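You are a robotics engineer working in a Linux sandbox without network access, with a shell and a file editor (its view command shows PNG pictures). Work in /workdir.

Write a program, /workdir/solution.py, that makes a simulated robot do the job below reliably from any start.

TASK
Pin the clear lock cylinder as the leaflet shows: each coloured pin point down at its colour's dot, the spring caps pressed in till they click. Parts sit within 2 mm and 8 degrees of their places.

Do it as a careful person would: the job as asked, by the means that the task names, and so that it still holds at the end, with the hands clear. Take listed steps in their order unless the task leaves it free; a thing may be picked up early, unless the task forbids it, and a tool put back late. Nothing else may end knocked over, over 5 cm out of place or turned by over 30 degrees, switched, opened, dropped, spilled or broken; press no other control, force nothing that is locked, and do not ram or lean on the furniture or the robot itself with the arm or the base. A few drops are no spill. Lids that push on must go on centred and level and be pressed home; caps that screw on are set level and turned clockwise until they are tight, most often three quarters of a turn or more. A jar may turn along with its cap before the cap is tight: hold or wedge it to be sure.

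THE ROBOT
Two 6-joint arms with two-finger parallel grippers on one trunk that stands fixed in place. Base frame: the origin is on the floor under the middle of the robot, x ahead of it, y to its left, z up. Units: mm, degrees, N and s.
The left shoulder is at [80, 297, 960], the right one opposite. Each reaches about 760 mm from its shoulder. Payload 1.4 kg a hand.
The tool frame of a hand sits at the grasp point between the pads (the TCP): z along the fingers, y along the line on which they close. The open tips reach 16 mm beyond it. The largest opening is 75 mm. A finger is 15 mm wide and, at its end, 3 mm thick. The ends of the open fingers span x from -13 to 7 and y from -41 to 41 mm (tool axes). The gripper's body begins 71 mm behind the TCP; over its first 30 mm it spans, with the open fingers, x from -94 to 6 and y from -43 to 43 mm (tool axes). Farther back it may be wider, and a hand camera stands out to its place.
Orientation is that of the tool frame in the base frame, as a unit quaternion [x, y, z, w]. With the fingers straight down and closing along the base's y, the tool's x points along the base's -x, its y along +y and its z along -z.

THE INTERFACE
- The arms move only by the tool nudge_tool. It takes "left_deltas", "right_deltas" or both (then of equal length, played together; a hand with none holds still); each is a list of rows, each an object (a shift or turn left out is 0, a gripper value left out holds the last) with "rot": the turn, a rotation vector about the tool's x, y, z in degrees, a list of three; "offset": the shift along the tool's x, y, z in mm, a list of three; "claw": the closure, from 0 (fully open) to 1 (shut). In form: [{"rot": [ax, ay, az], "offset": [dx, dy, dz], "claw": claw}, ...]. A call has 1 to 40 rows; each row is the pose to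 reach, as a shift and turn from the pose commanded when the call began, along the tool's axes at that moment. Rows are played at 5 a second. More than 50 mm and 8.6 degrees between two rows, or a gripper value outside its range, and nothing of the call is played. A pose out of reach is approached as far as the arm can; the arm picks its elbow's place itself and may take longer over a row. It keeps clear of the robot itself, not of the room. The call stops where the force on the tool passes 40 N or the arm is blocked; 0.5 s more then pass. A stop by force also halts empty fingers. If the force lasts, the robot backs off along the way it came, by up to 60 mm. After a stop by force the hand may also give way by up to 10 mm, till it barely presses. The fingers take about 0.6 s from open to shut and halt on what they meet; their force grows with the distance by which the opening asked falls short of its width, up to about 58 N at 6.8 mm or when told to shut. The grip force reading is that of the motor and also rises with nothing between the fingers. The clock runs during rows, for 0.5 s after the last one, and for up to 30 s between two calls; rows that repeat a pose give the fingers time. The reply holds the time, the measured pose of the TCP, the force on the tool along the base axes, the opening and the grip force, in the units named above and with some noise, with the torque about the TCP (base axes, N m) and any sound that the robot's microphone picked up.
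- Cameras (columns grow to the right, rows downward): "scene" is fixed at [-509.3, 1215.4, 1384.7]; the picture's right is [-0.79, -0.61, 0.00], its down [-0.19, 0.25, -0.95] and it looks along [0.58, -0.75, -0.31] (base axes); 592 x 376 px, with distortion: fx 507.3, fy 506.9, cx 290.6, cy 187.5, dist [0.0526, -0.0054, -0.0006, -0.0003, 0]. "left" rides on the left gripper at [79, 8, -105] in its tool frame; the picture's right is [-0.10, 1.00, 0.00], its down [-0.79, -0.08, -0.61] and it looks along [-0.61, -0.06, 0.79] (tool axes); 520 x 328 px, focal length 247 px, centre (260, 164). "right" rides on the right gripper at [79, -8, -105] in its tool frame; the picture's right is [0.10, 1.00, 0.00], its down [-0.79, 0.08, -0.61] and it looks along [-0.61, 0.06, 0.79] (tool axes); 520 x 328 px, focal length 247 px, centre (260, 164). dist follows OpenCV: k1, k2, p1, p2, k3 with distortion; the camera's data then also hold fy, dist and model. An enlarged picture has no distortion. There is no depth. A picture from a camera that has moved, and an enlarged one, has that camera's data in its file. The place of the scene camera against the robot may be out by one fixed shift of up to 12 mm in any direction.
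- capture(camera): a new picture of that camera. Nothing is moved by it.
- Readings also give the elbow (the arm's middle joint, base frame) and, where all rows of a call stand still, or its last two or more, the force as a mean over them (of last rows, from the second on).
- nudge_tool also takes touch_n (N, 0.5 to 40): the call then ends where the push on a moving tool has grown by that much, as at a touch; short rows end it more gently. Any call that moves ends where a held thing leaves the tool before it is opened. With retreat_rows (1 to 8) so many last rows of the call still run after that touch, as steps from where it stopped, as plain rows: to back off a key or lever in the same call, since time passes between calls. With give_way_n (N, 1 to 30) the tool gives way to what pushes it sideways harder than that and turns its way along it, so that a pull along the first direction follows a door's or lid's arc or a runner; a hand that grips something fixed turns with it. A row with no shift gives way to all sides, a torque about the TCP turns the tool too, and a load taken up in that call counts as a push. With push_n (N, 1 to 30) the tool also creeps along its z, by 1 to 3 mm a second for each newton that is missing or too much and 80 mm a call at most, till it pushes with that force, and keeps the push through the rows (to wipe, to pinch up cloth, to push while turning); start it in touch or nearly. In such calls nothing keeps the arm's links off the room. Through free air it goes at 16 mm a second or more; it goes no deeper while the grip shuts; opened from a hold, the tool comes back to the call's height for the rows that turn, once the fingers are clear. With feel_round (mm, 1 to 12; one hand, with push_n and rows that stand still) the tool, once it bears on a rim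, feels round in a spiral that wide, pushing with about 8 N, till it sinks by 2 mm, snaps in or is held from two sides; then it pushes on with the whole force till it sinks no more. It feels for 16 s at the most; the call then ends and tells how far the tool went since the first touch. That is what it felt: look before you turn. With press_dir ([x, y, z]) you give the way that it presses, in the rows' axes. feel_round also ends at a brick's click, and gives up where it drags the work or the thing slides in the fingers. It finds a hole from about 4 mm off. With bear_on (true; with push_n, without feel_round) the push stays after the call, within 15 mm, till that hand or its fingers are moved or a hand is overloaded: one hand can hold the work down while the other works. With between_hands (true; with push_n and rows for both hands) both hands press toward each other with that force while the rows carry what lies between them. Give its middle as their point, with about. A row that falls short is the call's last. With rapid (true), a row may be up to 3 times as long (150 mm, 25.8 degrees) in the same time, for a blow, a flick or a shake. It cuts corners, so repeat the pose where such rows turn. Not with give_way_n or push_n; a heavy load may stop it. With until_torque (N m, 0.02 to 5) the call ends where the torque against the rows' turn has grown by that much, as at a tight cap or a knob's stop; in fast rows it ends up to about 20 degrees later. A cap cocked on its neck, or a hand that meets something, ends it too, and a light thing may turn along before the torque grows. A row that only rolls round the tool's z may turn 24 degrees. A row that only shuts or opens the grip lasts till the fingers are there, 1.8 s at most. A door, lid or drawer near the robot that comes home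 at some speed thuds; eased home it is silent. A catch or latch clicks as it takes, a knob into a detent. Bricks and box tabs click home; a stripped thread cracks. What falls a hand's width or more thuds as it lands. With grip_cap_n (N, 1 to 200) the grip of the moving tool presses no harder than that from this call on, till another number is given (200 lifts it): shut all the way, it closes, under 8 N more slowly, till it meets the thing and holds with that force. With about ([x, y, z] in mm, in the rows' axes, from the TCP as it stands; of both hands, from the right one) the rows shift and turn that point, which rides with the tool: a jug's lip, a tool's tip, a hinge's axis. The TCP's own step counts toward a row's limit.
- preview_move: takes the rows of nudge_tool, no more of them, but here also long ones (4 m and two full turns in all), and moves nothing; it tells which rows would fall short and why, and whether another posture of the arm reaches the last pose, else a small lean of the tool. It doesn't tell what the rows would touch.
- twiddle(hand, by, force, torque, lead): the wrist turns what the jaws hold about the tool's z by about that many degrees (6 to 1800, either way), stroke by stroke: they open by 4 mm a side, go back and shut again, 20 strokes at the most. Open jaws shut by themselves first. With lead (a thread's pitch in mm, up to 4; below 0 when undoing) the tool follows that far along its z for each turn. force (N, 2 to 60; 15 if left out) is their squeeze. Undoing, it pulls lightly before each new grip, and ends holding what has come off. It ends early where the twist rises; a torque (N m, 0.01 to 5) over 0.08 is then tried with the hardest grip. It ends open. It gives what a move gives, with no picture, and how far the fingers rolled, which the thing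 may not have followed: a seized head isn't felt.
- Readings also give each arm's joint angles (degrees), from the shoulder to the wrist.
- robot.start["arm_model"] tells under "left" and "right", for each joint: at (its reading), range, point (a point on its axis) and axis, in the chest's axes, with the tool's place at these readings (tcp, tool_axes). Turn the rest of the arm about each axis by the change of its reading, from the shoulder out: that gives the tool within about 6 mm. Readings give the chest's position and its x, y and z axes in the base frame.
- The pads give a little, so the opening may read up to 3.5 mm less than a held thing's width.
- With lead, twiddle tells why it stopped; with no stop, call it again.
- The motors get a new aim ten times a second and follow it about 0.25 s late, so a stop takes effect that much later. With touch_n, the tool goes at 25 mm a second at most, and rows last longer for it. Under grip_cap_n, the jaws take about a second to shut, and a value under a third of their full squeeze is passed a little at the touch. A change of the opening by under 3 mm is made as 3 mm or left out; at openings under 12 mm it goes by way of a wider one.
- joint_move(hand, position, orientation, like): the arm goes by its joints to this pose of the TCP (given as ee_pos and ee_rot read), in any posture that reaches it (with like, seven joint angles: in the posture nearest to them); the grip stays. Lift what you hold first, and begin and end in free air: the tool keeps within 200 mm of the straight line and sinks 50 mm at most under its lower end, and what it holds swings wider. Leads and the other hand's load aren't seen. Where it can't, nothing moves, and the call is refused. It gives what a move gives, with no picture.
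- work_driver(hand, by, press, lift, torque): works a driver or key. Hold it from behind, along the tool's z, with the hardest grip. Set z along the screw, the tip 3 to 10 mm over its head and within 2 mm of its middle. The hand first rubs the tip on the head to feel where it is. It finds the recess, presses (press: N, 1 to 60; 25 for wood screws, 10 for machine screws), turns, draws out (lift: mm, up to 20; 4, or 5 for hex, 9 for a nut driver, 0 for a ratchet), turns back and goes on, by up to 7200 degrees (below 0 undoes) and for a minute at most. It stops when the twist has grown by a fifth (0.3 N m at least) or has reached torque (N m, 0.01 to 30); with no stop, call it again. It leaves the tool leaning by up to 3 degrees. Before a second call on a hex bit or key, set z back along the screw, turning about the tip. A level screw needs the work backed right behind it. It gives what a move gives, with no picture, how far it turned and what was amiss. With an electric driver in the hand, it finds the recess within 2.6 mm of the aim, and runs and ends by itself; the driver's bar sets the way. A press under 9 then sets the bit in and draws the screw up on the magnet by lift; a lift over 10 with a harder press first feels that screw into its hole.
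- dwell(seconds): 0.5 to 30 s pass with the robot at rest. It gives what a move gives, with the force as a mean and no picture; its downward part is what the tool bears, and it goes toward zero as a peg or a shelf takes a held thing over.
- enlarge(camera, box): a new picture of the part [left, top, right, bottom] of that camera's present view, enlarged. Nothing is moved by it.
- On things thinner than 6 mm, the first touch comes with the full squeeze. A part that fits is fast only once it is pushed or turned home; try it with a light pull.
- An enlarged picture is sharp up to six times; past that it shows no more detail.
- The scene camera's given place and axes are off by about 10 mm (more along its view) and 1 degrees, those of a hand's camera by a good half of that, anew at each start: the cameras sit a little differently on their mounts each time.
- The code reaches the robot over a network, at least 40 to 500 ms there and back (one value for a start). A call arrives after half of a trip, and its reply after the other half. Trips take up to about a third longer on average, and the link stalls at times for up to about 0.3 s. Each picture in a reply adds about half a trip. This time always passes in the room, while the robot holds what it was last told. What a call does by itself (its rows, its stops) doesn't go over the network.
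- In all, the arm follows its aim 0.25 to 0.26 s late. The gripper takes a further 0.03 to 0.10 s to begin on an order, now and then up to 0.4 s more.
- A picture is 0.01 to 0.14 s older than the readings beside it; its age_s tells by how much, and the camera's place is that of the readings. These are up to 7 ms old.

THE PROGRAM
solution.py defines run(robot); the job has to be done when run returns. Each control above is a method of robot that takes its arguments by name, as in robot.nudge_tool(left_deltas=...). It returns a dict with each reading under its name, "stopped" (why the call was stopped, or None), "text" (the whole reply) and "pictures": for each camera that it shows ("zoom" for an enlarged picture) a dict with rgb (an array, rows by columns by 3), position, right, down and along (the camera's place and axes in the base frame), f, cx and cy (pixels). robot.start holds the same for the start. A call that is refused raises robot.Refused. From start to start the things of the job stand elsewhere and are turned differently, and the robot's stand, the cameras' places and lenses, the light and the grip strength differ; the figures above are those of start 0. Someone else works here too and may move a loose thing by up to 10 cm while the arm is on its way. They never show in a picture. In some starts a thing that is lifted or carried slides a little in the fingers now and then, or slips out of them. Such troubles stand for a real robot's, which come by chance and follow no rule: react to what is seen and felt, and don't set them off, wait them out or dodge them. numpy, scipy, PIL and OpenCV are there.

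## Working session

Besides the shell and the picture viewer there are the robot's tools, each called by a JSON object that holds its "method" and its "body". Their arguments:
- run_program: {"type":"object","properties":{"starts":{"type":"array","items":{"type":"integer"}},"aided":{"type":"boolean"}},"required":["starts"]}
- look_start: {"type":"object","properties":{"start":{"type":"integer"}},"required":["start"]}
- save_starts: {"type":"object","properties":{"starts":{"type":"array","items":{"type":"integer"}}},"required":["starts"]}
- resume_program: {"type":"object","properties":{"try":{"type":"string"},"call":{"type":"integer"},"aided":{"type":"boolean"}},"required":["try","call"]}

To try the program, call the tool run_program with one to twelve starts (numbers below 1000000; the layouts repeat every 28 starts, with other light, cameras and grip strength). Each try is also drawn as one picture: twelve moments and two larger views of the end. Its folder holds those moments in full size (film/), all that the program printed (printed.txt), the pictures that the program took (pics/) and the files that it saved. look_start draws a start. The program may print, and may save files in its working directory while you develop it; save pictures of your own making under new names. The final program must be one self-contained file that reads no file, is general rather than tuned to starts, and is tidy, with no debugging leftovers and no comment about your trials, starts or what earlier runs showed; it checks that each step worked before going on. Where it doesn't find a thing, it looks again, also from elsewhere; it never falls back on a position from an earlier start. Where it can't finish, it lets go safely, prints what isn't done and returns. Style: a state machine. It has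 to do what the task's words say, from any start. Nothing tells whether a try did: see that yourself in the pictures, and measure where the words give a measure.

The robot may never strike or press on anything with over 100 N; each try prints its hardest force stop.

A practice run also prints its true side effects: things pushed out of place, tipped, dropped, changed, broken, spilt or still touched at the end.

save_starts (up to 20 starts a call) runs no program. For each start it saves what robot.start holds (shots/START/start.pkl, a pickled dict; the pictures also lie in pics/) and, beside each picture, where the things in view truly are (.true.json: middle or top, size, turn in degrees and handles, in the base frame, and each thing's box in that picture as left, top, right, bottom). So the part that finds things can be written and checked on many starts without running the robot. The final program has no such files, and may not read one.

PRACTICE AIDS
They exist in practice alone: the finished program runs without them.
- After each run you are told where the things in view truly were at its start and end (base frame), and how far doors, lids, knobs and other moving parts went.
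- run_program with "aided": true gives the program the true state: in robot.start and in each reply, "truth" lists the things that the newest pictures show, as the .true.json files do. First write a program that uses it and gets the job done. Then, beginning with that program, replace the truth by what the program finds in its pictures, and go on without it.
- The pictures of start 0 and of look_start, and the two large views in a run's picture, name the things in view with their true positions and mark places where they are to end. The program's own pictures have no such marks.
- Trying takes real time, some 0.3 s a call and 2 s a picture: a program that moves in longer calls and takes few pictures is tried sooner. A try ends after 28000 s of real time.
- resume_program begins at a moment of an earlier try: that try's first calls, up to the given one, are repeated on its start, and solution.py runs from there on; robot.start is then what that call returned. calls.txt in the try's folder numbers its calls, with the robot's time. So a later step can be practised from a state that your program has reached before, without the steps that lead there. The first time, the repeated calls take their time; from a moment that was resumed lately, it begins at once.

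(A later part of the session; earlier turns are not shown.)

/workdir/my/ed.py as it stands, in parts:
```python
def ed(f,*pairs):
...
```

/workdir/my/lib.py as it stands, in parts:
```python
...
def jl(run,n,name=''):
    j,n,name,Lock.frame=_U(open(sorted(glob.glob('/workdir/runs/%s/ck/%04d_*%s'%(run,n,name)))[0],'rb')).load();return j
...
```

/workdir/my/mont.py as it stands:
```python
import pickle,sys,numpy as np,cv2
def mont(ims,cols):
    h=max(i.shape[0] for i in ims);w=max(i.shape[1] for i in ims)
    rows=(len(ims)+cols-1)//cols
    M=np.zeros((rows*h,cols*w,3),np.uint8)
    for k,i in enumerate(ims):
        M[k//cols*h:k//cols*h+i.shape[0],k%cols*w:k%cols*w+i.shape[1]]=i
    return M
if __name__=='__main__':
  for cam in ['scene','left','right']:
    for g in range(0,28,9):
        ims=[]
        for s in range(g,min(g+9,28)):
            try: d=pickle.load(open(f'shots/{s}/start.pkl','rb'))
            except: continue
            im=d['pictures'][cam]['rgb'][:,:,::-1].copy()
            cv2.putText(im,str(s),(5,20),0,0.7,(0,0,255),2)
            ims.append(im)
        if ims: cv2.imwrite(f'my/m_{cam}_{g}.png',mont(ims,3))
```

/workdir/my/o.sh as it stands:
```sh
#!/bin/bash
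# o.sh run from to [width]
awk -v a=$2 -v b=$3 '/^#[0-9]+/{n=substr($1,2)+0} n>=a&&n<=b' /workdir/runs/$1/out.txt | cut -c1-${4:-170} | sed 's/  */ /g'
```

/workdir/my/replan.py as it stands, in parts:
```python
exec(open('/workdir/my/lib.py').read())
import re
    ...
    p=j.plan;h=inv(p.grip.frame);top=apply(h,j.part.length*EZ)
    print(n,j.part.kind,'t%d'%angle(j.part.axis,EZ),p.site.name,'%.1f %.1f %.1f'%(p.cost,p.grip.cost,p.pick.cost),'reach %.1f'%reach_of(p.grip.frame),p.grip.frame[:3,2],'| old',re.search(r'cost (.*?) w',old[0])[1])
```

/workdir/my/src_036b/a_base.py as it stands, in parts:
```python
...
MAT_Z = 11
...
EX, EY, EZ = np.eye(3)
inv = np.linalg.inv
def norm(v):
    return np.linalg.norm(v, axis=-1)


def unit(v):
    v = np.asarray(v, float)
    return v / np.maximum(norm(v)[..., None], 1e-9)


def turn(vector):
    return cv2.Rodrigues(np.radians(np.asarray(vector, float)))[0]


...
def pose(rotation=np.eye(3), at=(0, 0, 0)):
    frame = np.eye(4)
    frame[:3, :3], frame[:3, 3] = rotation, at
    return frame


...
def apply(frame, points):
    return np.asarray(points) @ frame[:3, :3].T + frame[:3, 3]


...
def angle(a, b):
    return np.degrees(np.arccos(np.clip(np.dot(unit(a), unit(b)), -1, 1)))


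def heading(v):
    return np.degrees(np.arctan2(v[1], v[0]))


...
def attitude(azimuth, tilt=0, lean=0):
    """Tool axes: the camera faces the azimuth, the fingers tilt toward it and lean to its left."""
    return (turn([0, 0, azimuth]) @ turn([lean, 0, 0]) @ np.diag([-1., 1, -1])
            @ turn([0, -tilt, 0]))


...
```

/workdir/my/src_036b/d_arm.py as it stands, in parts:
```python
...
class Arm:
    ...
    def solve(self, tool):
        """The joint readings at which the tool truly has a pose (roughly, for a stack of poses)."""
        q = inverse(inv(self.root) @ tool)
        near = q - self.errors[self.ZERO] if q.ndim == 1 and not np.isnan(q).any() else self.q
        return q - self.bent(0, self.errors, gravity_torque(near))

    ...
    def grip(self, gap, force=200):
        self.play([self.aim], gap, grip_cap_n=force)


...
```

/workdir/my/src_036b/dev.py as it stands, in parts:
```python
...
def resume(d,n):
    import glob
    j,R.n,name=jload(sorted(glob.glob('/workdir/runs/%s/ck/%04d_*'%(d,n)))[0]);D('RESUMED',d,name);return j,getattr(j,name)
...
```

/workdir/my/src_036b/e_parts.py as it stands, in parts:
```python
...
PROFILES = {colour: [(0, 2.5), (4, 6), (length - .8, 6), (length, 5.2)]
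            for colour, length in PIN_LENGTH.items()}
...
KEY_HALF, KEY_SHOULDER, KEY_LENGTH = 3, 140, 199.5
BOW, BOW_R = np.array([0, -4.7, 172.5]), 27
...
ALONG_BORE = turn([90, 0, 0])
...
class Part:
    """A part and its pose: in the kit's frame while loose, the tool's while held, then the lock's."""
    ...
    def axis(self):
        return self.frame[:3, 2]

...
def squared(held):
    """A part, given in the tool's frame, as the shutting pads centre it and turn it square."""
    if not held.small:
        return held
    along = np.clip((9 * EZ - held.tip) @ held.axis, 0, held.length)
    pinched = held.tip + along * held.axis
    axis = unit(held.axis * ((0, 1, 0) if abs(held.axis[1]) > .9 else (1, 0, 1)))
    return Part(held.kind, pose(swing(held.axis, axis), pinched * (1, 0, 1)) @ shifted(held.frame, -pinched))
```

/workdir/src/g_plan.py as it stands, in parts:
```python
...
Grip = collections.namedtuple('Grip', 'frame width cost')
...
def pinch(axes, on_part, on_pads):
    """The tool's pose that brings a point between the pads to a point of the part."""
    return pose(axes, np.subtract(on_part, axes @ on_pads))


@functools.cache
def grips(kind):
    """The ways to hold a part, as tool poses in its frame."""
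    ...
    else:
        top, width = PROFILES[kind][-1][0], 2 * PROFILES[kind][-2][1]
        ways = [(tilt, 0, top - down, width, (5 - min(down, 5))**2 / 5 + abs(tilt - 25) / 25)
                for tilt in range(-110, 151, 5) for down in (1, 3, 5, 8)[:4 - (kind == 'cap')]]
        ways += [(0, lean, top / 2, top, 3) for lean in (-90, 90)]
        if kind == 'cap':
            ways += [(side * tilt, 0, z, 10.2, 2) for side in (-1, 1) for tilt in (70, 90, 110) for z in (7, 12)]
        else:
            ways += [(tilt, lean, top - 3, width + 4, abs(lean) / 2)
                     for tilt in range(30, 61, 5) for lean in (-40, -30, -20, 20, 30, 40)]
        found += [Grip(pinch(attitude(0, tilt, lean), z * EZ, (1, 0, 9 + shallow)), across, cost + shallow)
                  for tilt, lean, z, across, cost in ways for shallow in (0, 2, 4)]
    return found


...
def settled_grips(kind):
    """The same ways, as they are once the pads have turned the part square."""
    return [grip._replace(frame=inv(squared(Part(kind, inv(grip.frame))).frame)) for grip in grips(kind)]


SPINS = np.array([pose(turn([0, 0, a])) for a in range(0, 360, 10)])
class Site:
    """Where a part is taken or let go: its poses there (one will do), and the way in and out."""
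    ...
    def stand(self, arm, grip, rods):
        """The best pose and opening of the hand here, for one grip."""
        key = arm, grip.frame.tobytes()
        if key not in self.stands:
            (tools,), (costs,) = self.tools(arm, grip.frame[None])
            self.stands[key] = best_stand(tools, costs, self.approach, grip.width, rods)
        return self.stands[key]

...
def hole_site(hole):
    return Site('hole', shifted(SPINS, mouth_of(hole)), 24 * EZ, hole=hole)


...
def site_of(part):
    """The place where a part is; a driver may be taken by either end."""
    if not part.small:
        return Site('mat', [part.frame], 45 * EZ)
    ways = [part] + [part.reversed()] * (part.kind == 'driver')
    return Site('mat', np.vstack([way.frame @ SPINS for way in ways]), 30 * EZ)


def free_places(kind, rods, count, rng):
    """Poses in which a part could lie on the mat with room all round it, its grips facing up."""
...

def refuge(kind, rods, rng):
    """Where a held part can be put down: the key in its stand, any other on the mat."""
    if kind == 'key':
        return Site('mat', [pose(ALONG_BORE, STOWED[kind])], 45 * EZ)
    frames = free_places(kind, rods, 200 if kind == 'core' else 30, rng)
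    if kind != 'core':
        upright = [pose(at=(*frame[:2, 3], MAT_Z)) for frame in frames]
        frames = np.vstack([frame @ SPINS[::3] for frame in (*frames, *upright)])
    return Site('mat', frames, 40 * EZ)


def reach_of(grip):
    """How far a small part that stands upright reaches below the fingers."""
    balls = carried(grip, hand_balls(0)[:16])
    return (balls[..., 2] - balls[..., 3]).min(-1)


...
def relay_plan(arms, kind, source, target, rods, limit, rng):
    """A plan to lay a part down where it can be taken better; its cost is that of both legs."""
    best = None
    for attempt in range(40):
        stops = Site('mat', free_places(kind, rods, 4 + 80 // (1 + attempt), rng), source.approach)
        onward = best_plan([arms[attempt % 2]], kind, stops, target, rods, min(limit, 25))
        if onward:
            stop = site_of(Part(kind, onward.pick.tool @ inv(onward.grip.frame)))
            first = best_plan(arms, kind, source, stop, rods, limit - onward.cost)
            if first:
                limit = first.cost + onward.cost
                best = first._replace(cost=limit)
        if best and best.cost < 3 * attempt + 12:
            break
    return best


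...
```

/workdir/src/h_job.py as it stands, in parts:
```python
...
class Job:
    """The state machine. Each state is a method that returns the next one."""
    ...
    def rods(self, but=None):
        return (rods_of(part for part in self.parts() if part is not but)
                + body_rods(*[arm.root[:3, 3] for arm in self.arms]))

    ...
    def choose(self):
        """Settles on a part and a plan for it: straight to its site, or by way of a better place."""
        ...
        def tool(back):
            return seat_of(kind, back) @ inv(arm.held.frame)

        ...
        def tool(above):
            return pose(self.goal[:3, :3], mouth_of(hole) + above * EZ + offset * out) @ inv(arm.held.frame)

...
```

```bash
cd /workdir; python3 - <<'E'
exec(open('my/ed.py').read())
ed('g_plan.py',
'''            ways += [(tilt, lean, top - 3, width + 4, abs(lean) / 2)
                     for tilt in range(30, 61, 5) for lean in (-40, -30, -20, 20, 30, 40)]
''','''            # A leaning hand reaches farthest, but its upper finger needs a deep hold.
            found += [Grip(pinch(attitude(0, tilt, side * lean), (top - down) * EZ, (1, 0, 9)),
                           width + 4, lean / 2 + 2 * (6 - down))
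                      for tilt, side, lean, down
                      in itertools.product(range(30, 61, 5), (-1, 1), (20, 30, 35, 40), (4, 6))]
''')
E
export OMP_NUM_THREADS=1 OPENBLAS_NUM_THREADS=1; cat > /tmp/k.py <<'E'
exec(open('/workdir/my/lib.py').read())
for run,n in (('038_start131',482),('036_start47',490),('037_start113',505)):
  j=jl(run,n,'choose');t=time.time();j.choose();p=j.plan
  print(run,j.part.middle,p.site.name,'%.1f %.1f %.1f'%(p.cost,p.grip.cost,p.pick.cost),p.grip.frame[:3,2],p.arm.solve(p.pick.tool),apply(p.pick.tool,12*EZ),time.time()-t)
  g=settled_grips('driver')[[x is p.grip for x in grips('driver')].index(True)];s=p.site.stand(p.arm,g,j.rods(j.part));print('  ',reach_of(g.frame),g.frame[:3,2],s.cost,s.tool[:3,3],p.arm.solve(s.tool))
E
python3 /tmp/k.py; my/o.sh 037_start113 505 548 170 | grep -v -E "loc |==|discord"
```

```text
#505 glide pad [ -9. 14.5 161.4] miss [0.2 0.7 1.7 0.1 0.1 0.3] F [1.9, -2.4, -1.9] gap 22.1
#505 PLAN driver(74.6,354.9,5.9 h91 t89) left hole 5 cost 61.71 19.0 37.46 w 16 26 z [ 0.87 -0.25 -0.43] [ 13. 79. 42. 40. -30. -111.]
#509 fit 0.92 (0.92 1) driver(74.7,354.7,6.1 h91 t90) d [ 0.1 -0.2 0.2] [ 0.5 -0.4 -0. ]
#510 glide pad [ 69. 360. 27.] miss [ 1.7 1. 3.8 0.2 -0.2 0.3] F [0.7, 0.6, -0.1] gap 26.3
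#510 trim pad [ 69. 360. 27.] miss [ 1.7 1. 3.8 0.2 -0.2 0.3] F [0.7, 0.6, -0.1] gap 26.3
#511 glide pad [ 74.1 363.6 8.9] miss [-0.3 -0.8 -1.8 0.2 0.1 -0.2] F [-7.0, -3.5, 3.5] gap 26.3
#517 trim pad [ 74.3 361.8 9.8] miss [-0.5 1. -2.7 0.6 1. 0.3] F [-3.5, -0.4, 0.7] gap 26.3
#518 glide pad [ 74.3 361.8 9.5] miss [-0.5 1.1 -3.2 1. 0.3 -0. ] F [1.2, 2.8, 4.0] gap 26.3
#519 grip pad [ 74.4 362.7 7.5] F [-0.9, 2.4, 3.5] gap 0.0
#520 grip pad [ 78.1 365.2 9.7] F [-0.8, 0.9, 2.7] gap 25.9
Setback: the fingers missed the driver
#521 LOOSE {} cap(-121.8,118.1,30.6 h-54 t0) cap(-122.1,-8.0,30.8 h-20 t0) cap(-122.2,-50.0,30.9 h18 t0) cap(-156.1,28.3,18.2 h-84 t83) cap(-204.0,107.5,7.3 h-115 t84) dr
#521 PLAN driver(74.7,354.7,6.1 h91 t90) left hole 5 cost 50.3 9.6 39.16 w 12 22 z [ 1. 0. -0.09] [ 8. 70. 55. 28. -8. -83.]
#522 grip pad [ 76.5 365. 49.5] F [2.7, 1.1, -1.6] gap 22.0
#525 fit 0.94 (0.15 35) driver(81.1,352.8,6.3 h76 t89) d [ 6.4 -1.9 0.2] [ -0.4 -15. 0. ]
Setback: the driver lies otherwise than was thought
#526 LOOSE {} cap(-121.8,118.1,30.6 h-54 t0) cap(-122.1,-8.0,30.8 h-20 t0) cap(-122.2,-50.0,30.9 h18 t0) cap(-156.1,28.3,18.2 h-84 t83) cap(-204.0,107.5,7.3 h-115 t84) dr
#526 PLAN driver(81.1,352.8,6.3 h76 t89) left hole 5 cost 57.02 6.4 36.45 w 12 22 z [ 1. 0. -0.09] [ -4. 67. 61. 24. 0. 100.]
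#530 fit 0.91 (0.91 1) driver(81.2,352.0,6.3 h75 t90) d [ 0.2 -0.8 0. ] [ 0.7 -0.6 -0. ]
#531 glide pad [ 66.1 350.5 26. ] miss [ 2.2 1.6 4.4 -0.1 -0.3 0.2] F [-2.8, -0.5, 0.4] gap 22.0
#532 trim pad [ 66.6 352.8 27.3] miss [ 1.8 -0.7 3.1 -0.3 -0.2 -0.5] F [-3.7, -0.8, 0.1] gap 22.0
#533 glide pad [ 78.9 351.9 11.7] miss [ 1.1 -2.7 -2.1 -0.3 -0.3 -0.2] F [-4.8, 0.3, 1.5] gap 22.0
#539 trim pad [ 80.5 351.9 11.7] miss [-0.5 -2.7 -2.1 -0.3 0.5 -0.1] F [1.0, 0.5, 4.9] gap 22.0
#540 glide pad [ 80.3 352. 11.2] miss [-0.3 -2.9 -4.1 -0.3 0.5 -0.3] F [-2.8, 1.7, 2.3] gap 22.0
#541 grip pad [ 85.4 351.1 15.9] F [-1.8, 0.4, 0.9] gap 0.0
#542 grip pad [ 86.3 351. 13.2] F [-2.6, 1.3, 2.2] gap 22.0
Setback: the fingers missed the driver
#543 LOOSE {} cap(-121.8,118.1,30.6 h-54 t0) cap(-122.1,-8.0,30.8 h-20 t0) cap(-122.2,-50.0,30.9 h18 t0) cap(-156.1,28.3,18.2 h-84 t83) cap(-204.0,107.5,7.3 h-115 t84) dr
#543 PLAN driver(81.2,352.0,6.3 h75 t90) left mat None cost 68.36 6.6 40.78 w 12 22 z [ 1. 0. -0.] [ 7. 77. 38. 38. -11. -70.]
#547 fit 0.27 (0.22 35) driver(84.8,348.9,6.0 h74 t89) d [ 3.6 -3.1 -0.3] [-0.6 -0.8 0. ]
Setback: the driver is not where it was seenTraceback (most recent call last):
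  File "/tmp/k.py", line 3, in <module>
    j=jl(run,n,'choose');t=time.time();j.choose();p=j.plan
                                       ~~~~~~~~^^
  File "/workdir/src/h_job.py", line 227, in choose
    raise Trouble(f'no {due[0][0]} is found within reach')
Trouble: no driver is found within reach
```

```bash
cd /workdir; export OMP_NUM_THREADS=1 OPENBLAS_NUM_THREADS=1; cat > /tmp/k.py <<'E'
exec(open('/workdir/my/lib.py').read())
j=jl('038_start131',482,'choose');p=[p for p in j.loose if norm(p.middle-(122,151,21))<5][0];rods=j.rods(p);src=site_of(p);a=j.arms[0];H=hole_site(5);H0=hole_site(0)
ref=refuge('driver',rods,j.rng)
for down,sh in((3,0),(4,0),(5,2),(6,0)):
 for lean in(-40,-35,-30,-25):
  for t in (45,50,55):
    g=Grip(pinch(attitude(0,t,lean),(20-down)*EZ,(1,0,9+sh)),16,0);c=src.stand(a,g,rods).cost
    if c>20: continue
    s=g._replace(frame=inv(squared(Part('driver',inv(g.frame))).frame));r=ref.stand(a,s,rods)
    print(down,sh,lean,t,'pick %.0f reach %.1f tilt %.0f hole %.0f %.0f mat %.0f'%(c,reach_of(s.frame),angle(s.frame[:3,2],-EZ),H.stand(a,s,rods).cost,H0.stand(a,s,rods).cost,r.cost),None if r.tool is None else ((r.tool@inv(s.frame))[:3,2:].T.ravel(),a.solve(r.tool).round()))
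E
python3 /tmp/k.py
```

```text
3 0 -40 45 pick 6 reach 9.1 tilt 45 hole inf 3 mat 0 (array([ -0.  ,  -0.  ,   1.  , -97.76, 157.97,  11.  ]), array([-28.,  42., 108., -12.,  -2.,   4.]))
3 0 -40 50 pick 1 reach 9.2 tilt 50 hole inf 3 mat 0 (array([ -0.  ,  -0.  ,   1.  , -97.76, 157.97,  11.  ]), array([-28.,  41., 113., -22.,  -2.,   3.]))
3 0 -35 50 pick 4 reach 9.2 tilt 50 hole inf 3 mat 0 (array([  0.  ,  -0.  ,   1.  , -97.76, 157.97,  11.  ]), array([-28.,  41., 113., -22.,  -2.,   3.]))
3 0 -30 50 pick 10 reach 9.1 tilt 50 hole inf 3 mat 0 (array([  0.  ,  -0.  ,   1.  , -97.76, 157.97,  11.  ]), array([-28.,  41., 113., -22.,  -2.,   3.]))
4 0 -40 45 pick 6 reach 8.1 tilt 45 hole inf 5 mat 0 (array([ -0.  ,  -0.  ,   1.  , -97.76, 157.97,  11.  ]), array([-28.,  42., 108., -12.,  -2.,   4.]))
4 0 -40 50 pick 1 reach 8.2 tilt 50 hole inf 5 mat 0 (array([ -0.  ,  -0.  ,   1.  , -97.76, 157.97,  11.  ]), array([-28.,  42., 113., -22.,  -2.,   3.]))
4 0 -35 50 pick 4 reach 8.2 tilt 50 hole inf 5 mat 0 (array([  0.  ,  -0.  ,   1.  , -97.76, 157.97,  11.  ]), array([-28.,  42., 113., -22.,  -2.,   3.]))
4 0 -30 50 pick 10 reach 8.1 tilt 50 hole inf 5 mat 0 (array([  0.  ,  -0.  ,   1.  , -97.76, 157.97,  11.  ]), array([-28.,  42., 113., -22.,  -2.,   3.]))
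5 2 -40 45 pick 5 reach 8.7 tilt 45 hole inf 4 mat 0 (array([ -0.  ,  -0.  ,   1.  , -97.76, 157.97,  11.  ]), array([-28.,  42., 108., -12.,  -2.,   4.]))
5 2 -40 50 pick 1 reach 8.7 tilt 50 hole inf 4 mat 0 (array([ -0.  ,  -0.  ,   1.  , -97.76, 157.97,  11.  ]), array([-28.,  41., 114., -22.,  -2.,   3.]))
5 2 -35 50 pick 3 reach 8.6 tilt 50 hole inf 4 mat 0 (array([  0.  ,  -0.  ,   1.  , -97.76, 157.97,  11.  ]), array([-28.,  41., 114., -22.,  -2.,   3.]))
5 2 -30 50 pick 8 reach 8.6 tilt 50 hole inf 4 mat 0 (array([  0.  ,  -0.  ,   1.  , -97.76, 157.97,  11.  ]), array([-28.,  41., 114., -22.,  -2.,   3.]))
6 0 -40 45 pick 7 reach 6.1 tilt 45 hole inf inf mat 0 (array([ -0.  ,  -0.  ,   1.  , -97.76, 157.97,  11.  ]), array([-28.,  42., 108., -12.,  -2.,   4.]))
6 0 -40 50 pick 2 reach 6.2 tilt 50 hole inf inf mat 0 (array([ -0.  ,  -0.  ,   1.  , -97.76, 157.97,  11.  ]), array([-28.,  42., 113., -22.,  -2.,   3.]))
6 0 -35 50 pick 4 reach 6.2 tilt 50 hole inf inf mat 0 (array([  0.  ,  -0.  ,   1.  , -97.76, 157.97,  11.  ]), array([-28.,  42., 113., -22.,  -2.,   3.]))
6 0 -30 50 pick 10 reach 6.1 tilt 50 hole inf inf mat 0 (array([  0.  ,  -0.  ,   1.  , -97.76, 157.97,  11.  ]), array([-28.,  42., 113., -22.,  -2.,   3.]))
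```

```bash
cd /workdir; python3 - <<'E'
exec(open('my/ed.py').read())
ed('g_plan.py',
'''def refuge(kind, rods, rng):
''','''def stood_up(frames):
    """Upright poses on the mat in place of lying ones."""
    return np.array([pose(at=(*frame[:2, 3], MAT_Z)) for frame in frames]).reshape(-1, 4, 4)


def refuge(kind, rods, rng):
''',
'''        upright = [pose(at=(*frame[:2, 3], MAT_Z)) for frame in frames]
        frames = np.vstack([frame @ SPINS[::3] for frame in (*frames, *upright)])
''','''        frames = np.vstack([frame @ SPINS[::3] for frame in (*frames, *stood_up(frames))])
''',
'''        stops = Site('mat', free_places(kind, rods, 4 + 80 // (1 + attempt), rng), source.approach)
''','''        places = free_places(kind, rods, 4 + 80 // (1 + attempt), rng)
        stops = Site('mat', stood_up(places) if kind == 'driver' and attempt % 4 < 2 else places, source.approach)
''')
E
export OMP_NUM_THREADS=1 OPENBLAS_NUM_THREADS=1; cat > /tmp/k.py <<'E'
exec(open('/workdir/my/lib.py').read())
for run,n in (('038_start131',482),('036_start47',490),('037_start113',505),('037_start113',526),('037_start107',475)):
  j=jl(run,n,'choose');t=time.time();j.choose();p=j.plan
  print(run,j.part.middle,p.site.name,'%.1f %.1f %.1f'%(p.cost,p.grip.cost,p.pick.cost),p.grip.frame[:3,2],p.arm.solve(p.pick.tool),apply(p.pick.tool,12*EZ),time.time()-t)
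  g=settled_grips('driver')[[x is p.grip for x in grips('driver')].index(True)];s=p.site.stand(p.arm,g,j.rods(j.part));print('  ',reach_of(g.frame),g.frame[:3,2],s.cost,s.tool[:3,3],p.arm.solve(s.tool))
E
python3 /tmp/k.py; my/o.sh 037_start113 548 600 170 | grep -v -E "loc |==|discord" | head -14
```

```text
038_start131 [122.11 150.92  21.15] mat 27.2 17.5 3.9 [ 0.77 -0.37 -0.53] [-18.3   82.3   37.58   4.56   1.91 -41.89] [125.12 150.78  24.2 ] 5.903349876403809
   6.16718259779487 [ 0.77  0.   -0.64] 0.010404168830774002 [-32.07 275.92  31.66] [-14.21  45.68 105.35 -18.02   2.92  -0.71]
036_start47 [122.24 151.07  21.01] mat 27.4 17.5 4.3 [ 0.77 -0.37 -0.53] [-18.26  82.43  37.37   4.63   1.98 -41.8 ] [125.25 150.93  24.06] 6.106645822525024
   6.16718259779487 [ 0.77  0.   -0.64] 0.0015804780146388571 [-31.22 295.86  31.66] [-11.58  45.26 106.4  -18.74   1.01   1.02]
#549 grip pad [ 66.6 355.7 70.9] F [0.4, -0.7, -0.9] gap 0.0
#565 SELECT {'driver': 1} 0.37 dri47
#565 LOOSE {} cap(-121.8,118.1,30.6 h-54 t0) cap(-122.1,-8.0,30.8 h-20 t0) cap(-122.2,-50.0,30.9 h18 t0) cap(-156.1,28.3,18.2 h-84 t83) cap(-204.0,107.5,7.3 h-115 t84) ca
#565 PLAN driver(96.7,350.9,6.0 h-107 t89) left mat None cost 88.15 6.6 49.11 w 12 22 z [ 1. 0. -0.] [ -2. 71. 50. 31. -8. 105.]
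#568 fit 0.95 (0.95 1) driver(96.6,350.3,6.3 h-107 t89) d [-0.1 -0.6 0.3] [ 0. 0.2 -0. ]
#569 glide pad [ 81.6 353.8 25.8] miss [ 2.2 -2.7 4.7 -0. -0.5 -0.2] F [-3.9, -0.2, 0.4] gap 22.0
#570 trim pad [ 82.4 351.9 27.5] miss [ 1.4 -0.8 2.9 -0. -0.4 -0.1] F [-0.6, -0.9, 0.3] gap 22.0
#571 glide pad [ 94.6 350.7 10.3] miss [ 0.6 -3.1 -0.6 -0.3 -0.1 -0.2] F [-5.5, 0.3, 1.0] gap 22.0
#577 trim pad [ 95.1 349.4 10.6] miss [ 0.2 -1.8 -0.9 -0.1 0.1 0.1] F [4.8, 1.2, 0.7] gap 22.0
#578 glide pad [ 95.4 349.7 10.1] miss [-0.1 -2.2 -2.9 -0.2 0.1 -0.2] F [-4.1, 0.9, 2.8] gap 22.0
#579 grip pad [ 96.8 350.2 11.2] F [-2.7, 0.8, 2.1] gap 9.5
#580 glide tip [ 99.3 358.3 30.1] [-17. -54.7] F [1.3, -0.2, -1.9] gap 9.4
#583 fit 0.81 (0.81 1) driver(1.0,-0.1,16.9 h-179 t90) d [ 0.1 -0.1 1.1] [0. 0.1 0. ]
#584 glide tip [-12.5 247.3 17.6] [ 12.1 -56. ] F [-2.6, 0.9, 1.8] gap 9.4Traceback (most recent call last):
  File "/tmp/k.py", line 3, in <module>
    j=jl(run,n,'choose');t=time.time();j.choose();p=j.plan
                                       ~~~~~~~~^^
  File "/workdir/src/h_job.py", line 227, in choose
    raise Trouble(f'no {due[0][0]} is found within reach')
Trouble: no driver is found within reach
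```

```bash
cd /workdir; export OMP_NUM_THREADS=1 OPENBLAS_NUM_THREADS=1; cat > /tmp/k.py <<'E'
exec(open('/workdir/my/lib.py').read())
for run,n in (('037_start113',505),('037_start113',526),('037_start113',565),('037_start107',475),('035_start48',476)):
  j=jl(run,n,'choose');p=[p for p in j.loose if p.kind=='driver' and abs(p.axis[2])<.5][0];rods=j.rods(p);src=site_of(p);a=j.arms[0];a.shunned=[];print(run,p.middle,heading(p.axis))
  R=[]
  for lean,yaw,aside,sh in itertools.product((78,90,102),(-15,0,15),(-3.5,0,3.5),(0,2,4)):
    g=Grip(pinch(attitude(0,0,lean)@turn(yaw*EZ),10*EZ,(1,aside,9+sh)),20,0);s=src.stand(a,g,rods)
    if s.cost<99:R.append((round(s.cost),lean,yaw,aside,sh,s.gap))
  R.sort();print(R[:8]);print('  noyaw',[r for r in R if r[2]==0][:5]);print('  noaside',[r for r in R if r[3]==0][:5])
E
python3 /tmp/k.py; grep -h -A16 "PLAN driver.* w 20 " runs/03[3-8]*/out.txt | grep -E "PLAN|grip pad" | tr -s ' ' | cut -c1-150
```

```text
037_start113 [ 74.55 354.86   5.87] 91.43058156017868
[(10, 78, 15, -3.5, 4, 26), (13, 90, 0, -3.5, 4, 26), (37, 90, 15, -3.5, 4, 26)]
  noyaw [(13, 90, 0, -3.5, 4, 26)]
  noaside []
037_start113 [ 81.05 352.77   6.31] 76.00674129934005
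[(27, 78, 15, -3.5, 4, 26), (31, 90, 0, -3.5, 4, 26), (42, 90, 0, -3.5, 2, 26), (44, 78, 15, -3.5, 2, 26)]
  noyaw [(31, 90, 0, -3.5, 4, 26), (42, 90, 0, -3.5, 2, 26)]
  noaside []
037_start113 [ 96.69 350.86   5.97] -107.45672201929031
[]
  noyaw []
  noaside []
037_start107 [ 80.92 269.68  17.06] 103.98233522825319
[]
  noyaw []
  noaside []
035_start48 [-95.14 270.3   17.15] 84.57206391532368
[(0, 90, 0, -3.5, 4, 30), (0, 90, 0, 0, 4, 30), (0, 90, 15, -3.5, 4, 30), (1, 78, 0, 3.5, 4, 30), (1, 90, 0, 3.5, 4, 30), (2, 78, -15, 3.5, 4, 30), (2, 90, -15, 0, 4, 30), (2, 90, -15, 3.5, 4, 30)]
  noyaw [(0, 90, 0, -3.5, 4, 30), (0, 90, 0, 0, 4, 30), (1, 78, 0, 3.5, 4, 30), (1, 90, 0, 3.5, 4, 30), (2, 90, 0, -3.5, 2, 30)]
  noaside [(0, 90, 0, 0, 4, 30), (2, 90, -15, 0, 4, 30), (2, 90, 0, 0, 2, 30), (2, 90, 15, 0, 4, 30), (3, 90, -15, 0, 2, 30)]
#470 PLAN driver(-92.4,-253.1,17.2 h0 t90) right mat None cost 37.33 7 12.78 w 20 30 z [ 0. 1. -0.] [-1. 51. 80. 50. 2. 89.]
#476 grip pad [ -92.1 -255.9 90. ] F [0.8, 0.0, -0.9] gap 0.0
#1150 PLAN driver(127.0,-290.4,17.0 h90 t90) right mat None cost 22.63 7 6.35 w 20 30 z [ 0. -1. -0.] [-7. 69. 58. 1. 3. -6.]
```

```bash
cd /workdir; python3 - <<'E'
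exec(open('my/ed.py').read())
ed('g_plan.py',
("@functools.cache\ndef grips(kind):","@functools.cache\ndef settled_grips"),
'''def core_grips():
    for tilt, lean in itertools.product(range(0, 60, 10), range(-40, 41, 8)):
        for way, z, width, cost in ((90, 140, 56, 5), (90, 144, 56, 7), (90, 104, 49.4, 0),
                                    (90, 85, 49.4, 0), (-90, 75, 49.4, 0)):
            yield Grip(pinch(ALONG_BORE.T @ attitude(way, tilt, lean), z * EZ, (-3, 0, 2)), width,
                       cost + abs(tilt - 35) / 20 + abs(lean) / 20)


def key_grips():
    """Aslant over the bow, one finger on the key's shoulder."""
    shoulder = np.array([0, 12.3, KEY_SHOULDER])
    for slant, tilt, shallow in itertools.product((30, 35, 40), range(15, 55, 5), range(4)):
        axes = ALONG_BORE.T @ attitude(0, tilt, slant)
        width = (shoulder - BOW) @ axes[:, 1] + BOW_R
        yield Grip(pinch(axes, shoulder, (-1, width / 2, 9 + shallow)), width, 2 + 2 * shallow + abs(tilt - 25) / 20)


def small_grips(kind):
    """Across the upper end, from end to end, and for a cap also by its spring."""
    top, width = PROFILES[kind][-1][0], 2 * PROFILES[kind][-2][1]
    ways = [(tilt, 0, top - down, 0, width, (5 - min(down, 5))**2 / 5 + abs(tilt - 25) / 25)
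            for tilt in range(-110, 151, 5) for down in (1, 3, 5, 8)[:4 - (kind == 'cap')]]
    ways += [(0, lean, top / 2, aside, top, 3 + abs(aside)) for lean in (-90, 90) for aside in (0, -3, 3)]
    if kind == 'cap':
        ways += [(side * tilt, 0, z, 0, 10.2, 2) for side in (-1, 1) for tilt in (70, 90, 110) for z in (7, 12)]
    for (tilt, lean, z, aside, across, cost), shallow in itertools.product(ways, (0, 2, 4)):
        yield Grip(pinch(attitude(0, tilt, lean), z * EZ, (1, aside, 9 + shallow)), across, cost + shallow)
    if kind != 'cap':
        # A leaning hand reaches farthest, but its upper finger needs a deep hold.
        for tilt, side, lean, down in itertools.product(range(30, 61, 5), (-1, 1), (20, 30, 35, 40), (4, 6)):
            yield Grip(pinch(attitude(0, tilt, side * lean), (top - down) * EZ, (1, 0, 9)), width + 4,
                       lean / 2 + 2 * (6 - down))


@functools.cache
def grips(kind):
    """The ways to hold a part, as tool poses in its frame."""
    return list(core_grips() if kind == 'core' else key_grips() if kind == 'key' else small_grips(kind))


''')
ed('e_parts.py',
'''    along = np.clip((9 * EZ - held.tip) @ held.axis, 0, held.length)
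    pinched = held.tip + along * held.axis
    axis = unit(held.axis * ((0, 1, 0) if abs(held.axis[1]) > .9 else (1, 0, 1)))
''','''    pinched = held.tip + np.clip((9 * EZ - held.tip) @ held.axis, 0, held.length) * held.axis
    axis = unit(held.axis * (1, 0, 1))
    if abs(held.axis[1]) > .9:
        pinched, axis = held.middle, np.sign(held.axis[1]) * EY
''')
E
cat > ex/r.py <<'E'
import glob as _g
CASES={}
@dev
def run(robot):
    t=robot.start['time']
    for run_,n,upto in eval(open('/workdir/ex/cases').read()):
        for l in open('/workdir/runs/%s/out.txt'%run_):
            if l.startswith('#%d == '%n) and abs(float(l.split('t=')[1])-t)<3: break
        else: continue
        break
    j,s=resume(run_,n);count=[0];f=j.fitted
    def fitted(self,c):
        count[0]+=1;_f(self,c)
    _f=Job.fitted;Job.fitted=fitted;_c=Job.choose
    def choose(self): return self.finish if count[0]>=upto else _c(self)
    Job.choose=choose
    j.run(s)
E
echo "[('038_start131',482,1),('037_start113',505,1),('036_start47',490,1)]" > ex/cases; my/b.sh ex/r.py; sed -n '480,484p' runs/038_start131/calls.txt | cut -c1-100; ls ex
```

```text
480 954.6 s nudge_tool
481 955.9 s nudge_tool
482 958.4 s nudge_tool
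483 970.0 s nudge_tool
484 970.4 s capture
body.py
cal.py
cases
e1.py
e2.py
e3.py
e4.py
e5.py
e6.py
e7.py
e8.py
full.py
h.py
r.py
s1.py
watchcap.py
```

{"method": "resume_program", "body": {"try": "038_start131", "call": 482}}

```text
start 131: the program ran to its end; ended at 1094 s after 68 calls; force stops 0; side effects: none; picture: runs/039_start131/film.png
truly, at the start (base frame, mm): cylinder core middle [495.0, -304.0, 780.0], turned -90.0 degrees; giant key middle [682.0, -281.0, 780.0], turned -90.0 degrees; green key pin middle [482.0, 85.0, 763.0], turned -90.0 degrees; driver pin middle [588.0, 254.0, 750.0], turned -74.0 degrees; purple key pin middle [568.0, 59.0, 768.0], turned 64.0 degrees; driver pin middle [643.0, 125.0, 761.0], turned -94.0 degrees; orange key pin middle [540.0, 195.0, 765.0], turned -90.0 degrees; driver pin middle [584.0, 103.0, 761.0], turned 28.0 degrees; red key pin middle [515.0, 272.0, 750.0], turned -64.0 degrees; driver pin middle [726.0, 161.0, 761.0], turned -150.0 degrees; yellow key pin middle [428.0, 120.0, 746.0], turned -89.0 degrees; driver pin middle [683.0, 140.0, 761.0], turned -90.0 degrees; blue key pin middle [540.0, 140.0, 766.0], turned -90.0 degrees; driver pin middle [722.0, 51.0, 761.0], turned 0.0 degrees; spring cap middle [478.0, 18.0, 771.0], turned -90.0 degrees; spring cap middle [478.0, -24.0, 771.0], turned -90.0 degrees
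truly, at the end (base frame, mm): cylinder core middle [594.0, -68.0, 798.0], turned -90.0 degrees; giant key middle [594.0, -100.0, 793.0], turned -90.0 degrees; green key pin middle [595.0, -14.0, 810.0], turned -104.0 degrees; driver pin middle [595.0, -86.0, 833.0], turned -112.0 degrees; purple key pin middle [594.0, -32.0, 806.0], turned 61.0 degrees; driver pin middle [594.0, -69.0, 833.0], turned -103.0 degrees; orange key pin middle [595.0, -50.0, 809.0], turned -134.0 degrees; driver pin middle [594.0, -32.0, 833.0], turned 16.0 degrees; red key pin middle [594.0, -69.0, 813.0], turned -96.0 degrees; driver pin middle [595.0, -14.0, 833.0], turned -169.0 degrees; yellow key pin middle [594.0, -86.0, 812.0], turned 166.0 degrees; driver pin middle [595.0, -50.0, 833.0], turned -103.0 degrees; blue key pin middle [595.0, -105.0, 807.0], turned -120.0 degrees; driver pin middle [595.0, -105.0, 833.0], turned -37.0 degrees; spring cap middle [478.0, 18.0, 771.0], turned -90.0 degrees; spring cap middle [478.0, -24.0, 771.0], turned -90.0 degrees
```

{"method": "resume_program", "body": {"try": "037_start113", "call": 505}}

```text
start 113: the program ran to its end; ended at 1144 s after 108 calls; force stops 0; side effects: none; picture: runs/040_start113/film.png
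truly, at the start (base frame, mm): cylinder core middle [579.0, -310.0, 777.0], turned 21.0 degrees; giant key middle [682.0, -231.0, 780.0], turned -90.0 degrees; green key pin middle [455.0, 113.0, 763.0], turned -65.0 degrees; driver pin middle [621.0, 301.0, 746.0], turned -6.0 degrees; purple key pin middle [540.0, 135.0, 768.0], turned -90.0 degrees; driver pin middle [650.0, 210.0, 761.0], turned 1.0 degrees; orange key pin middle [500.0, 287.0, 765.0], turned -112.0 degrees; driver pin middle [562.0, 95.0, 761.0], turned 44.0 degrees; red key pin middle [482.0, 245.0, 760.0], turned -90.0 degrees; driver pin middle [674.0, 305.0, 746.0], turned -179.0 degrees; yellow key pin middle [461.0, 204.0, 762.0], turned 48.0 degrees; driver pin middle [683.0, 190.0, 761.0], turned -90.0 degrees; blue key pin middle [540.0, 190.0, 766.0], turned -90.0 degrees; driver pin middle [691.0, 103.0, 761.0], turned 25.0 degrees; spring cap middle [478.0, 68.0, 771.0], turned -90.0 degrees; spring cap middle [396.0, 57.0, 747.0], turned -19.0 degrees
truly, at the end (base frame, mm): cylinder core middle [594.0, -18.0, 798.0], turned -90.0 degrees; giant key middle [594.0, -50.0, 793.0], turned -90.0 degrees; green key pin middle [594.0, 36.0, 810.0], turned -76.0 degrees; driver pin middle [594.0, -36.0, 833.0], turned -54.0 degrees; purple key pin middle [594.0, 18.0, 806.0], turned -105.0 degrees; driver pin middle [595.0, -1.0, 833.0], turned -15.0 degrees; orange key pin middle [595.0, 0.0, 809.0], turned -136.0 degrees; driver pin middle [594.0, 36.0, 833.0], turned 48.0 degrees; red key pin middle [594.0, -19.0, 813.0], turned -105.0 degrees; driver pin middle [594.0, -55.0, 833.0], turned -148.0 degrees; yellow key pin middle [595.0, -37.0, 812.0], turned 14.0 degrees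; driver pin middle [595.0, 18.0, 833.0], turned -93.0 degrees; blue key pin middle [595.0, -54.0, 807.0], turned -105.0 degrees; driver pin middle [594.0, -19.0, 833.0], turned 9.0 degrees; spring cap middle [478.0, 68.0, 771.0], turned -90.0 degrees; spring cap middle [396.0, 57.0, 747.0], turned -19.0 degrees
```

```bash
cd /workdir; my/o.sh 039_start131 482 530 150 | grep -v -E "loc |discord"; echo; my/o.sh 040_start113 505 600 150 | grep -v -E "loc |discord|== "
```

```text
#482 RESUMED 038_start131 choose
#482 == choose t=0
#482 PLAN driver(122.1,150.9,21.2 h58 t0) left mat None cost 27.16 17.5 3.86 w 16 26 z [ 0.77 -0.37 -0.53] [-18. 82. 38. 5. 2. -42.]
#482 == approach t=0
#485 fit 0.89 (0.89 1) driver(122.4,151.2,21.0 h-137 t0) d [ 0.3 0.2 -0.2] [-0. -0.1 0. ]
#485 == grasp t=970
#486 glide pad [123.3 168.6 43.2] miss [-0.4 -4. 3.3 -0. -0. -0.4] F [1.8, 0.1, -0.6] gap 26.4
#487 trim pad [121.8 164.1 43.2] miss [ 1.2 0.5 3.3 -0.1 -0. -0. ] F [0.0, -0.2, 1.0] gap 26.4
#488 glide pad [123.5 151.9 24.7] miss [ 1.9 -0.9 2.2 -0. -0.3 -0.1] F [-3.3, 1.4, 1.0] gap 26.4
#489 trim pad [125.6 151.3 27.3] miss [-0.3 -0.3 -0.4 0.4 0.4 -0.2] F [-0.3, 0.9, 0.9] gap 26.4
#490 glide pad [125.3 150.7 24.7] miss [ 0.1 0.3 -0.7 0.2 0.3 0.1] F [-3.9, 1.6, 2.6] gap 26.4
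#491 grip pad [127.5 150.7 26.4] F [-2.6, 1.5, 1.6] gap 10.4
#492 glide tip [123. 143. 38.4] [-5.2 32.3] F [-0.2, -0.2, -0.4] gap 10.4
#492 == carry t=984
#495 fit 0.99 (0.99 1) driver(7.7,-0.2,13.3 h-179 t120) d [ 3.3 -0.2 1.2] [ 0.5 9.4 -0. ]
#498 fit 0.99 (0.99 1) driver(7.6,-0.2,13.5 h-179 t119) d [-0.1 0. 0.3] [-0.1 0.3 0. ]
#498 == lay_down t=991
#499 glide tip [-30.2 275.7 13.4] [ 1.3 -0.2] F [-3.2, -0.2, 2.2] gap 10.4
#502 trim tip [-26.7 275.6 15.7] [0.3 0. ] F [0.8, 0.1, 1.2] gap 10.4
#503 glide tip [-28.6 276.5 10.9] [ 0.8 -0.1] F [-0.4, 0.8, 2.3] gap 10.4
#504 grip pad [-26.1 275. 28.2] F [-0.2, 0.5, 1.4] gap 26.4
#505 glide pad [-26.1 274.2 55.8] miss [ 0.3 1. 2.4 0.1 -0.1 0.1] F [0.6, -0.6, -1.8] gap 26.4
#505 == choose t=1005
#505 PLAN driver(-25.9,274.8,25.0 h-177 t0) left hole 5 cost 5.51 2.0 0.01 w 12 22 z [ 0.82 0. -0.57] [-14. 45. 110. -27. 3. -1.]
#505 == approach t=1005
#506 grip pad [-26.1 274.3 56.3] F [-0.8, -0.3, -1.0] gap 22.3
#509 fit 0.28 (0.28 23) driver(-28.7,276.1,24.9 h73 t0) d [-2.7 1.3 -0.1] [-0. -0. 0.]
Setback: the driver is not where it was seen
#509 == recover t=1009
#510 == survey t=1013
#511 grip pad [-25. 276.6 97.6] F [0.2, 0.3, -0.6] gap 0.0
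#527 SELECT {'driver': 1} 0.37 dri37
#527 LOOSE {} cap(-121.8,118.1,30.6 h-161 t0) cap(-122.0,-8.0,30.5 h-68 t0) cap(-121.9,75.8,30.7 h5 t0) cap(-190.6,-23.8,7.0 h92 t84) cap(-172.3,24.1,
#527 == rescue t=1040
#527 == choose t=1040
#527 PLAN driver(-29.1,276.3,21.1 h-150 t0) left hole 5 cost 7.35 2.0 1.88 w 12 22 z [ 0.82 0. -0.57] [ -4. 49. 100. -11. -36. 33.]
#527 == approach t=1040
#530 fit 0.77 (0.77 1) driver(-29.1,276.5,21.1 h138 t0) d [-0. 0.2 0. ] [-0. 0.1 -0. ]
#530 == grasp t=1051

#505 RESUMED 037_start113 choose
Setback: no driver is found within reach
#510 inlock True 0.94 driver(-5.6,85.9,92.9 h116 t0)
#510 inlock True 0.9 driver(-5.5,67.8,93.0 h119 t0)
#510 inlock True 0.91 driver(-5.5,49.4,93.1 h155 t0)
#510 inlock True 0.92 driver(-5.6,30.9,92.6 h-121 t0)
#510 inlock True 0.91 driver(-5.5,13.6,92.6 h147 t0)
#510 inlock False 0.36 driver(-5.6,-4.4,91.4 h126 t0)
#511 grip pad [-66.7 7.5 189.3] F [0.9, -0.3, -1.3] gap 0.0
#569 SELECT {'driver': 1} 0.2 dri33
#569 LOOSE {} cap(-121.8,118.1,30.6 h-54 t0) cap(-122.1,-8.0,30.8 h-20 t0) cap(-122.2,-50.0,30.9 h18 t0) cap(-156.1,28.3,18.2 h-84 t83) cap(-204.0,107
#569 PLAN driver(74.8,354.7,5.9 h-88 t90) left mat None cost 53.31 10 28.32 w 20 26 z [ 0. -1. -0.] [ 1. 67. 60. 15. 1. 0.]
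#573 fit 0.9 (0.90 1) driver(74.6,354.2,6.0 h-89 t89) d [-0.2 -0.5 0.1] [-0.4 -1.1 0. ]
#574 glide pad [ 72.4 357.8 27.4] miss [ 2.3 -0.4 4.1 -0.2 -0.5 0. ] F [-3.7, 0.4, 1.9] gap 25.9
#576 trim pad [ 73.3 357.5 28.4] miss [ 1.4 -0.2 3.1 -0.1 -0.4 -0.1] F [-3.4, -0.8, -0.6] gap 25.9
#577 glide pad [ 72.6 357. 8.8] miss [ 2.1 0.2 -1.4 0. -0.3 -0. ] F [-2.3, 0.3, 3.0] gap 25.9
#578 trim pad [ 74.1 357.5 7.3] miss [ 0.6 -0.3 0.2 -0.2 0.5 0. ] F [-1.4, 0.0, 0.4] gap 25.9
#579 grip pad [ 74.1 357.6 7.3] F [1.6, 0.2, 1.3] gap 18.7
#580 glide tip [ 73.4 367.2 32.1] [ 0.6 -57.3] F [1.4, 0.7, -1.5] gap 18.7
#583 fit 0.65 (0.65 37) driver(0.6,-0.0,13.0 h-90 t90) d [ 0.2 -0. -0.2] [-0. 0. 0.]
#584 glide tip [-20.4 245.2 17.9] [-28.2 -49.9] F [0.0, -0.2, 0.3] gap 18.7
#584 trim tip [-20.4 245.2 17.9] [-28.2 -49.9] F [0.0, -0.2, 0.3] gap 18.7
#585 glide tip [-20.7 244.7 17.3] [-28.2 -49.9] F [-2.3, 0.6, 3.1] gap 18.7
#586 grip pad [-25.5 235.9 18.5] F [-1.9, 0.3, 1.1] gap 29.9
#587 glide pad [-26.5 235.9 45.1] miss [ 1. 0.2 3.5 0. -0. 0. ] F [-0.2, -0.4, -1.0] gap 29.9
#587 PLAN driver(-23.7,235.6,17.0 h-119 t90) left hole 5 cost 14.37 7.0 3.51 w 12 22 z [ 0.98 0. -0.17] [-21. 71. 44. 66. 9. 100.]
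#588 grip pad [-26.1 235.5 47.2] F [-0.3, -0.2, -1.0] gap 21.8
#591 fit 0.83 (0.83 1) driver(-25.9,236.3,17.2 h-119 t89) d [-2.2 0.7 0.2] [ -0.1 0.1 -20. ]
#592 glide pad [-29.4 229.6 16.2] miss [-0.6 -0.4 1.8 0.1 0. -0.1] F [0.8, 0.1, 2.7] gap 21.8
#593 trim pad [-29.2 229.6 17.4] miss [-0.8 -0.4 0.6 0. -0.1 -0.1] F [-2.0, 0.8, -0.6] gap 21.8
#594 grip pad [-29.6 229.8 16.7] F [1.5, -0.4, 1.6] gap 10.4
#595 glide tip [-21.6 245.3 44.8] [-28.5 -49.7] F [2.9, -0.5, -1.8] gap 10.4
#599 fit 0.89 (0.89 1) driver(7.6,-0.1,12.9 h179 t99) d [ 0.4 -0.1 -0.6] [-0.1 0. -0. ]
#600 glide tip [ -6.5 -3. 130.3] [ 0.8 -0.4] F [-0.3, -0.4, 1.9] gap 10.4
```

```bash
cd /workdir; export OMP_NUM_THREADS=1 OPENBLAS_NUM_THREADS=1; cat > /tmp/k.py <<'E'
exec(open('/workdir/my/lib.py').read())
j=jl('037_start113',505,'choose');p=[p for p in j.loose if p.kind=='driver' and abs(p.axis[2])<.5][0];rods=j.rods(p);src=site_of(p);a=j.arms[0]
print(sorted((round(src.stand(a,g,rods).cost+g.cost),g.cost,g.width) for g in grips('driver'))[:6])
for asd in (3,3.5,4):
  for lean in (90,82):
    for yaw in (0,10):
      print(asd,lean,yaw,src.stand(a,Grip(pinch(attitude(0,0,lean)@turn(yaw*EZ),10*EZ,(1,-asd,13)),20,0),rods).cost)
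_b=best_plan
def best_plan(arms,kind,s,t,r,l):
    x=_b(arms,kind,s,t,r,l);print(t.name[0]+('%.0f'%x.cost if x else '-'),end=' ');return x
print(relay_plan(j.arms,'driver',src,hole_site(5),rods,140,j.rng))
E
python3 /tmp/k.py
```

```text
Traceback (most recent call last):
  File "/tmp/k.py", line 3, in <module>
    print(sorted((round(src.stand(a,g,rods).cost+g.cost),g.cost,g.width) for g in grips('driver'))[:6])
          ~~~~~~^^^^^^^^^^^^^^^^^^^^^^^^^^^^^^^^^^^^^^^^^^^^^^^^^^^^^^^^^^^^^^^^^^^^^^^^^^^^^^^^^^
  File "/tmp/k.py", line 3, in <genexpr>
    print(sorted((round(src.stand(a,g,rods).cost+g.cost),g.cost,g.width) for g in grips('driver'))[:6])
                  ~~~~~^^^^^^^^^^^^^^^^^^^^^^^^^^^^^^^^^
OverflowError: cannot convert float infinity to integer
```

```bash
cd /workdir; export OMP_NUM_THREADS=1 OPENBLAS_NUM_THREADS=1; sed -i 's/(round(src/(np.round(src/' /tmp/k.py; python3 /tmp/k.py 2>&1 | cut -c1-400
```

```text
[(np.float64(37.0), 10, 20), (np.float64(37.0), 10, 20), (np.float64(46.0), 6.6, 12), (np.float64(46.0), 6.6, 12), (np.float64(46.0), 7.4, 12), (np.float64(48.0), 8.6, 12)]
3 90 0 27.120562871612332
3 90 10 30.523619174899423
3 82 0 36.70660706593868
3 82 10 10.210478203167657
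3.5 90 0 12.682843019641211
3.5 90 10 29.278388815816147
3.5 82 0 37.72774385174807
3.5 82 10 8.84466561943419
4 90 0 8.902549766319972
4 90 10 28.03316195188471
4 82 0 38.74888389144488
4 82 10 8.796086638792286
h5 m- h5 m- h- h10 m- h5 m- h5 m- h- h11 m- h5 m- h5 m- h- h22 m- h5 m- h5 m- h- h11 m- h5 m- h5 m- h- h- h7 m- h5 m- h- h- h6 m- h5 m- h- h10 m- h- h5 m- h- h- h5 m- h5 m- h- h- h5 m- h5 m- h- h- None
```

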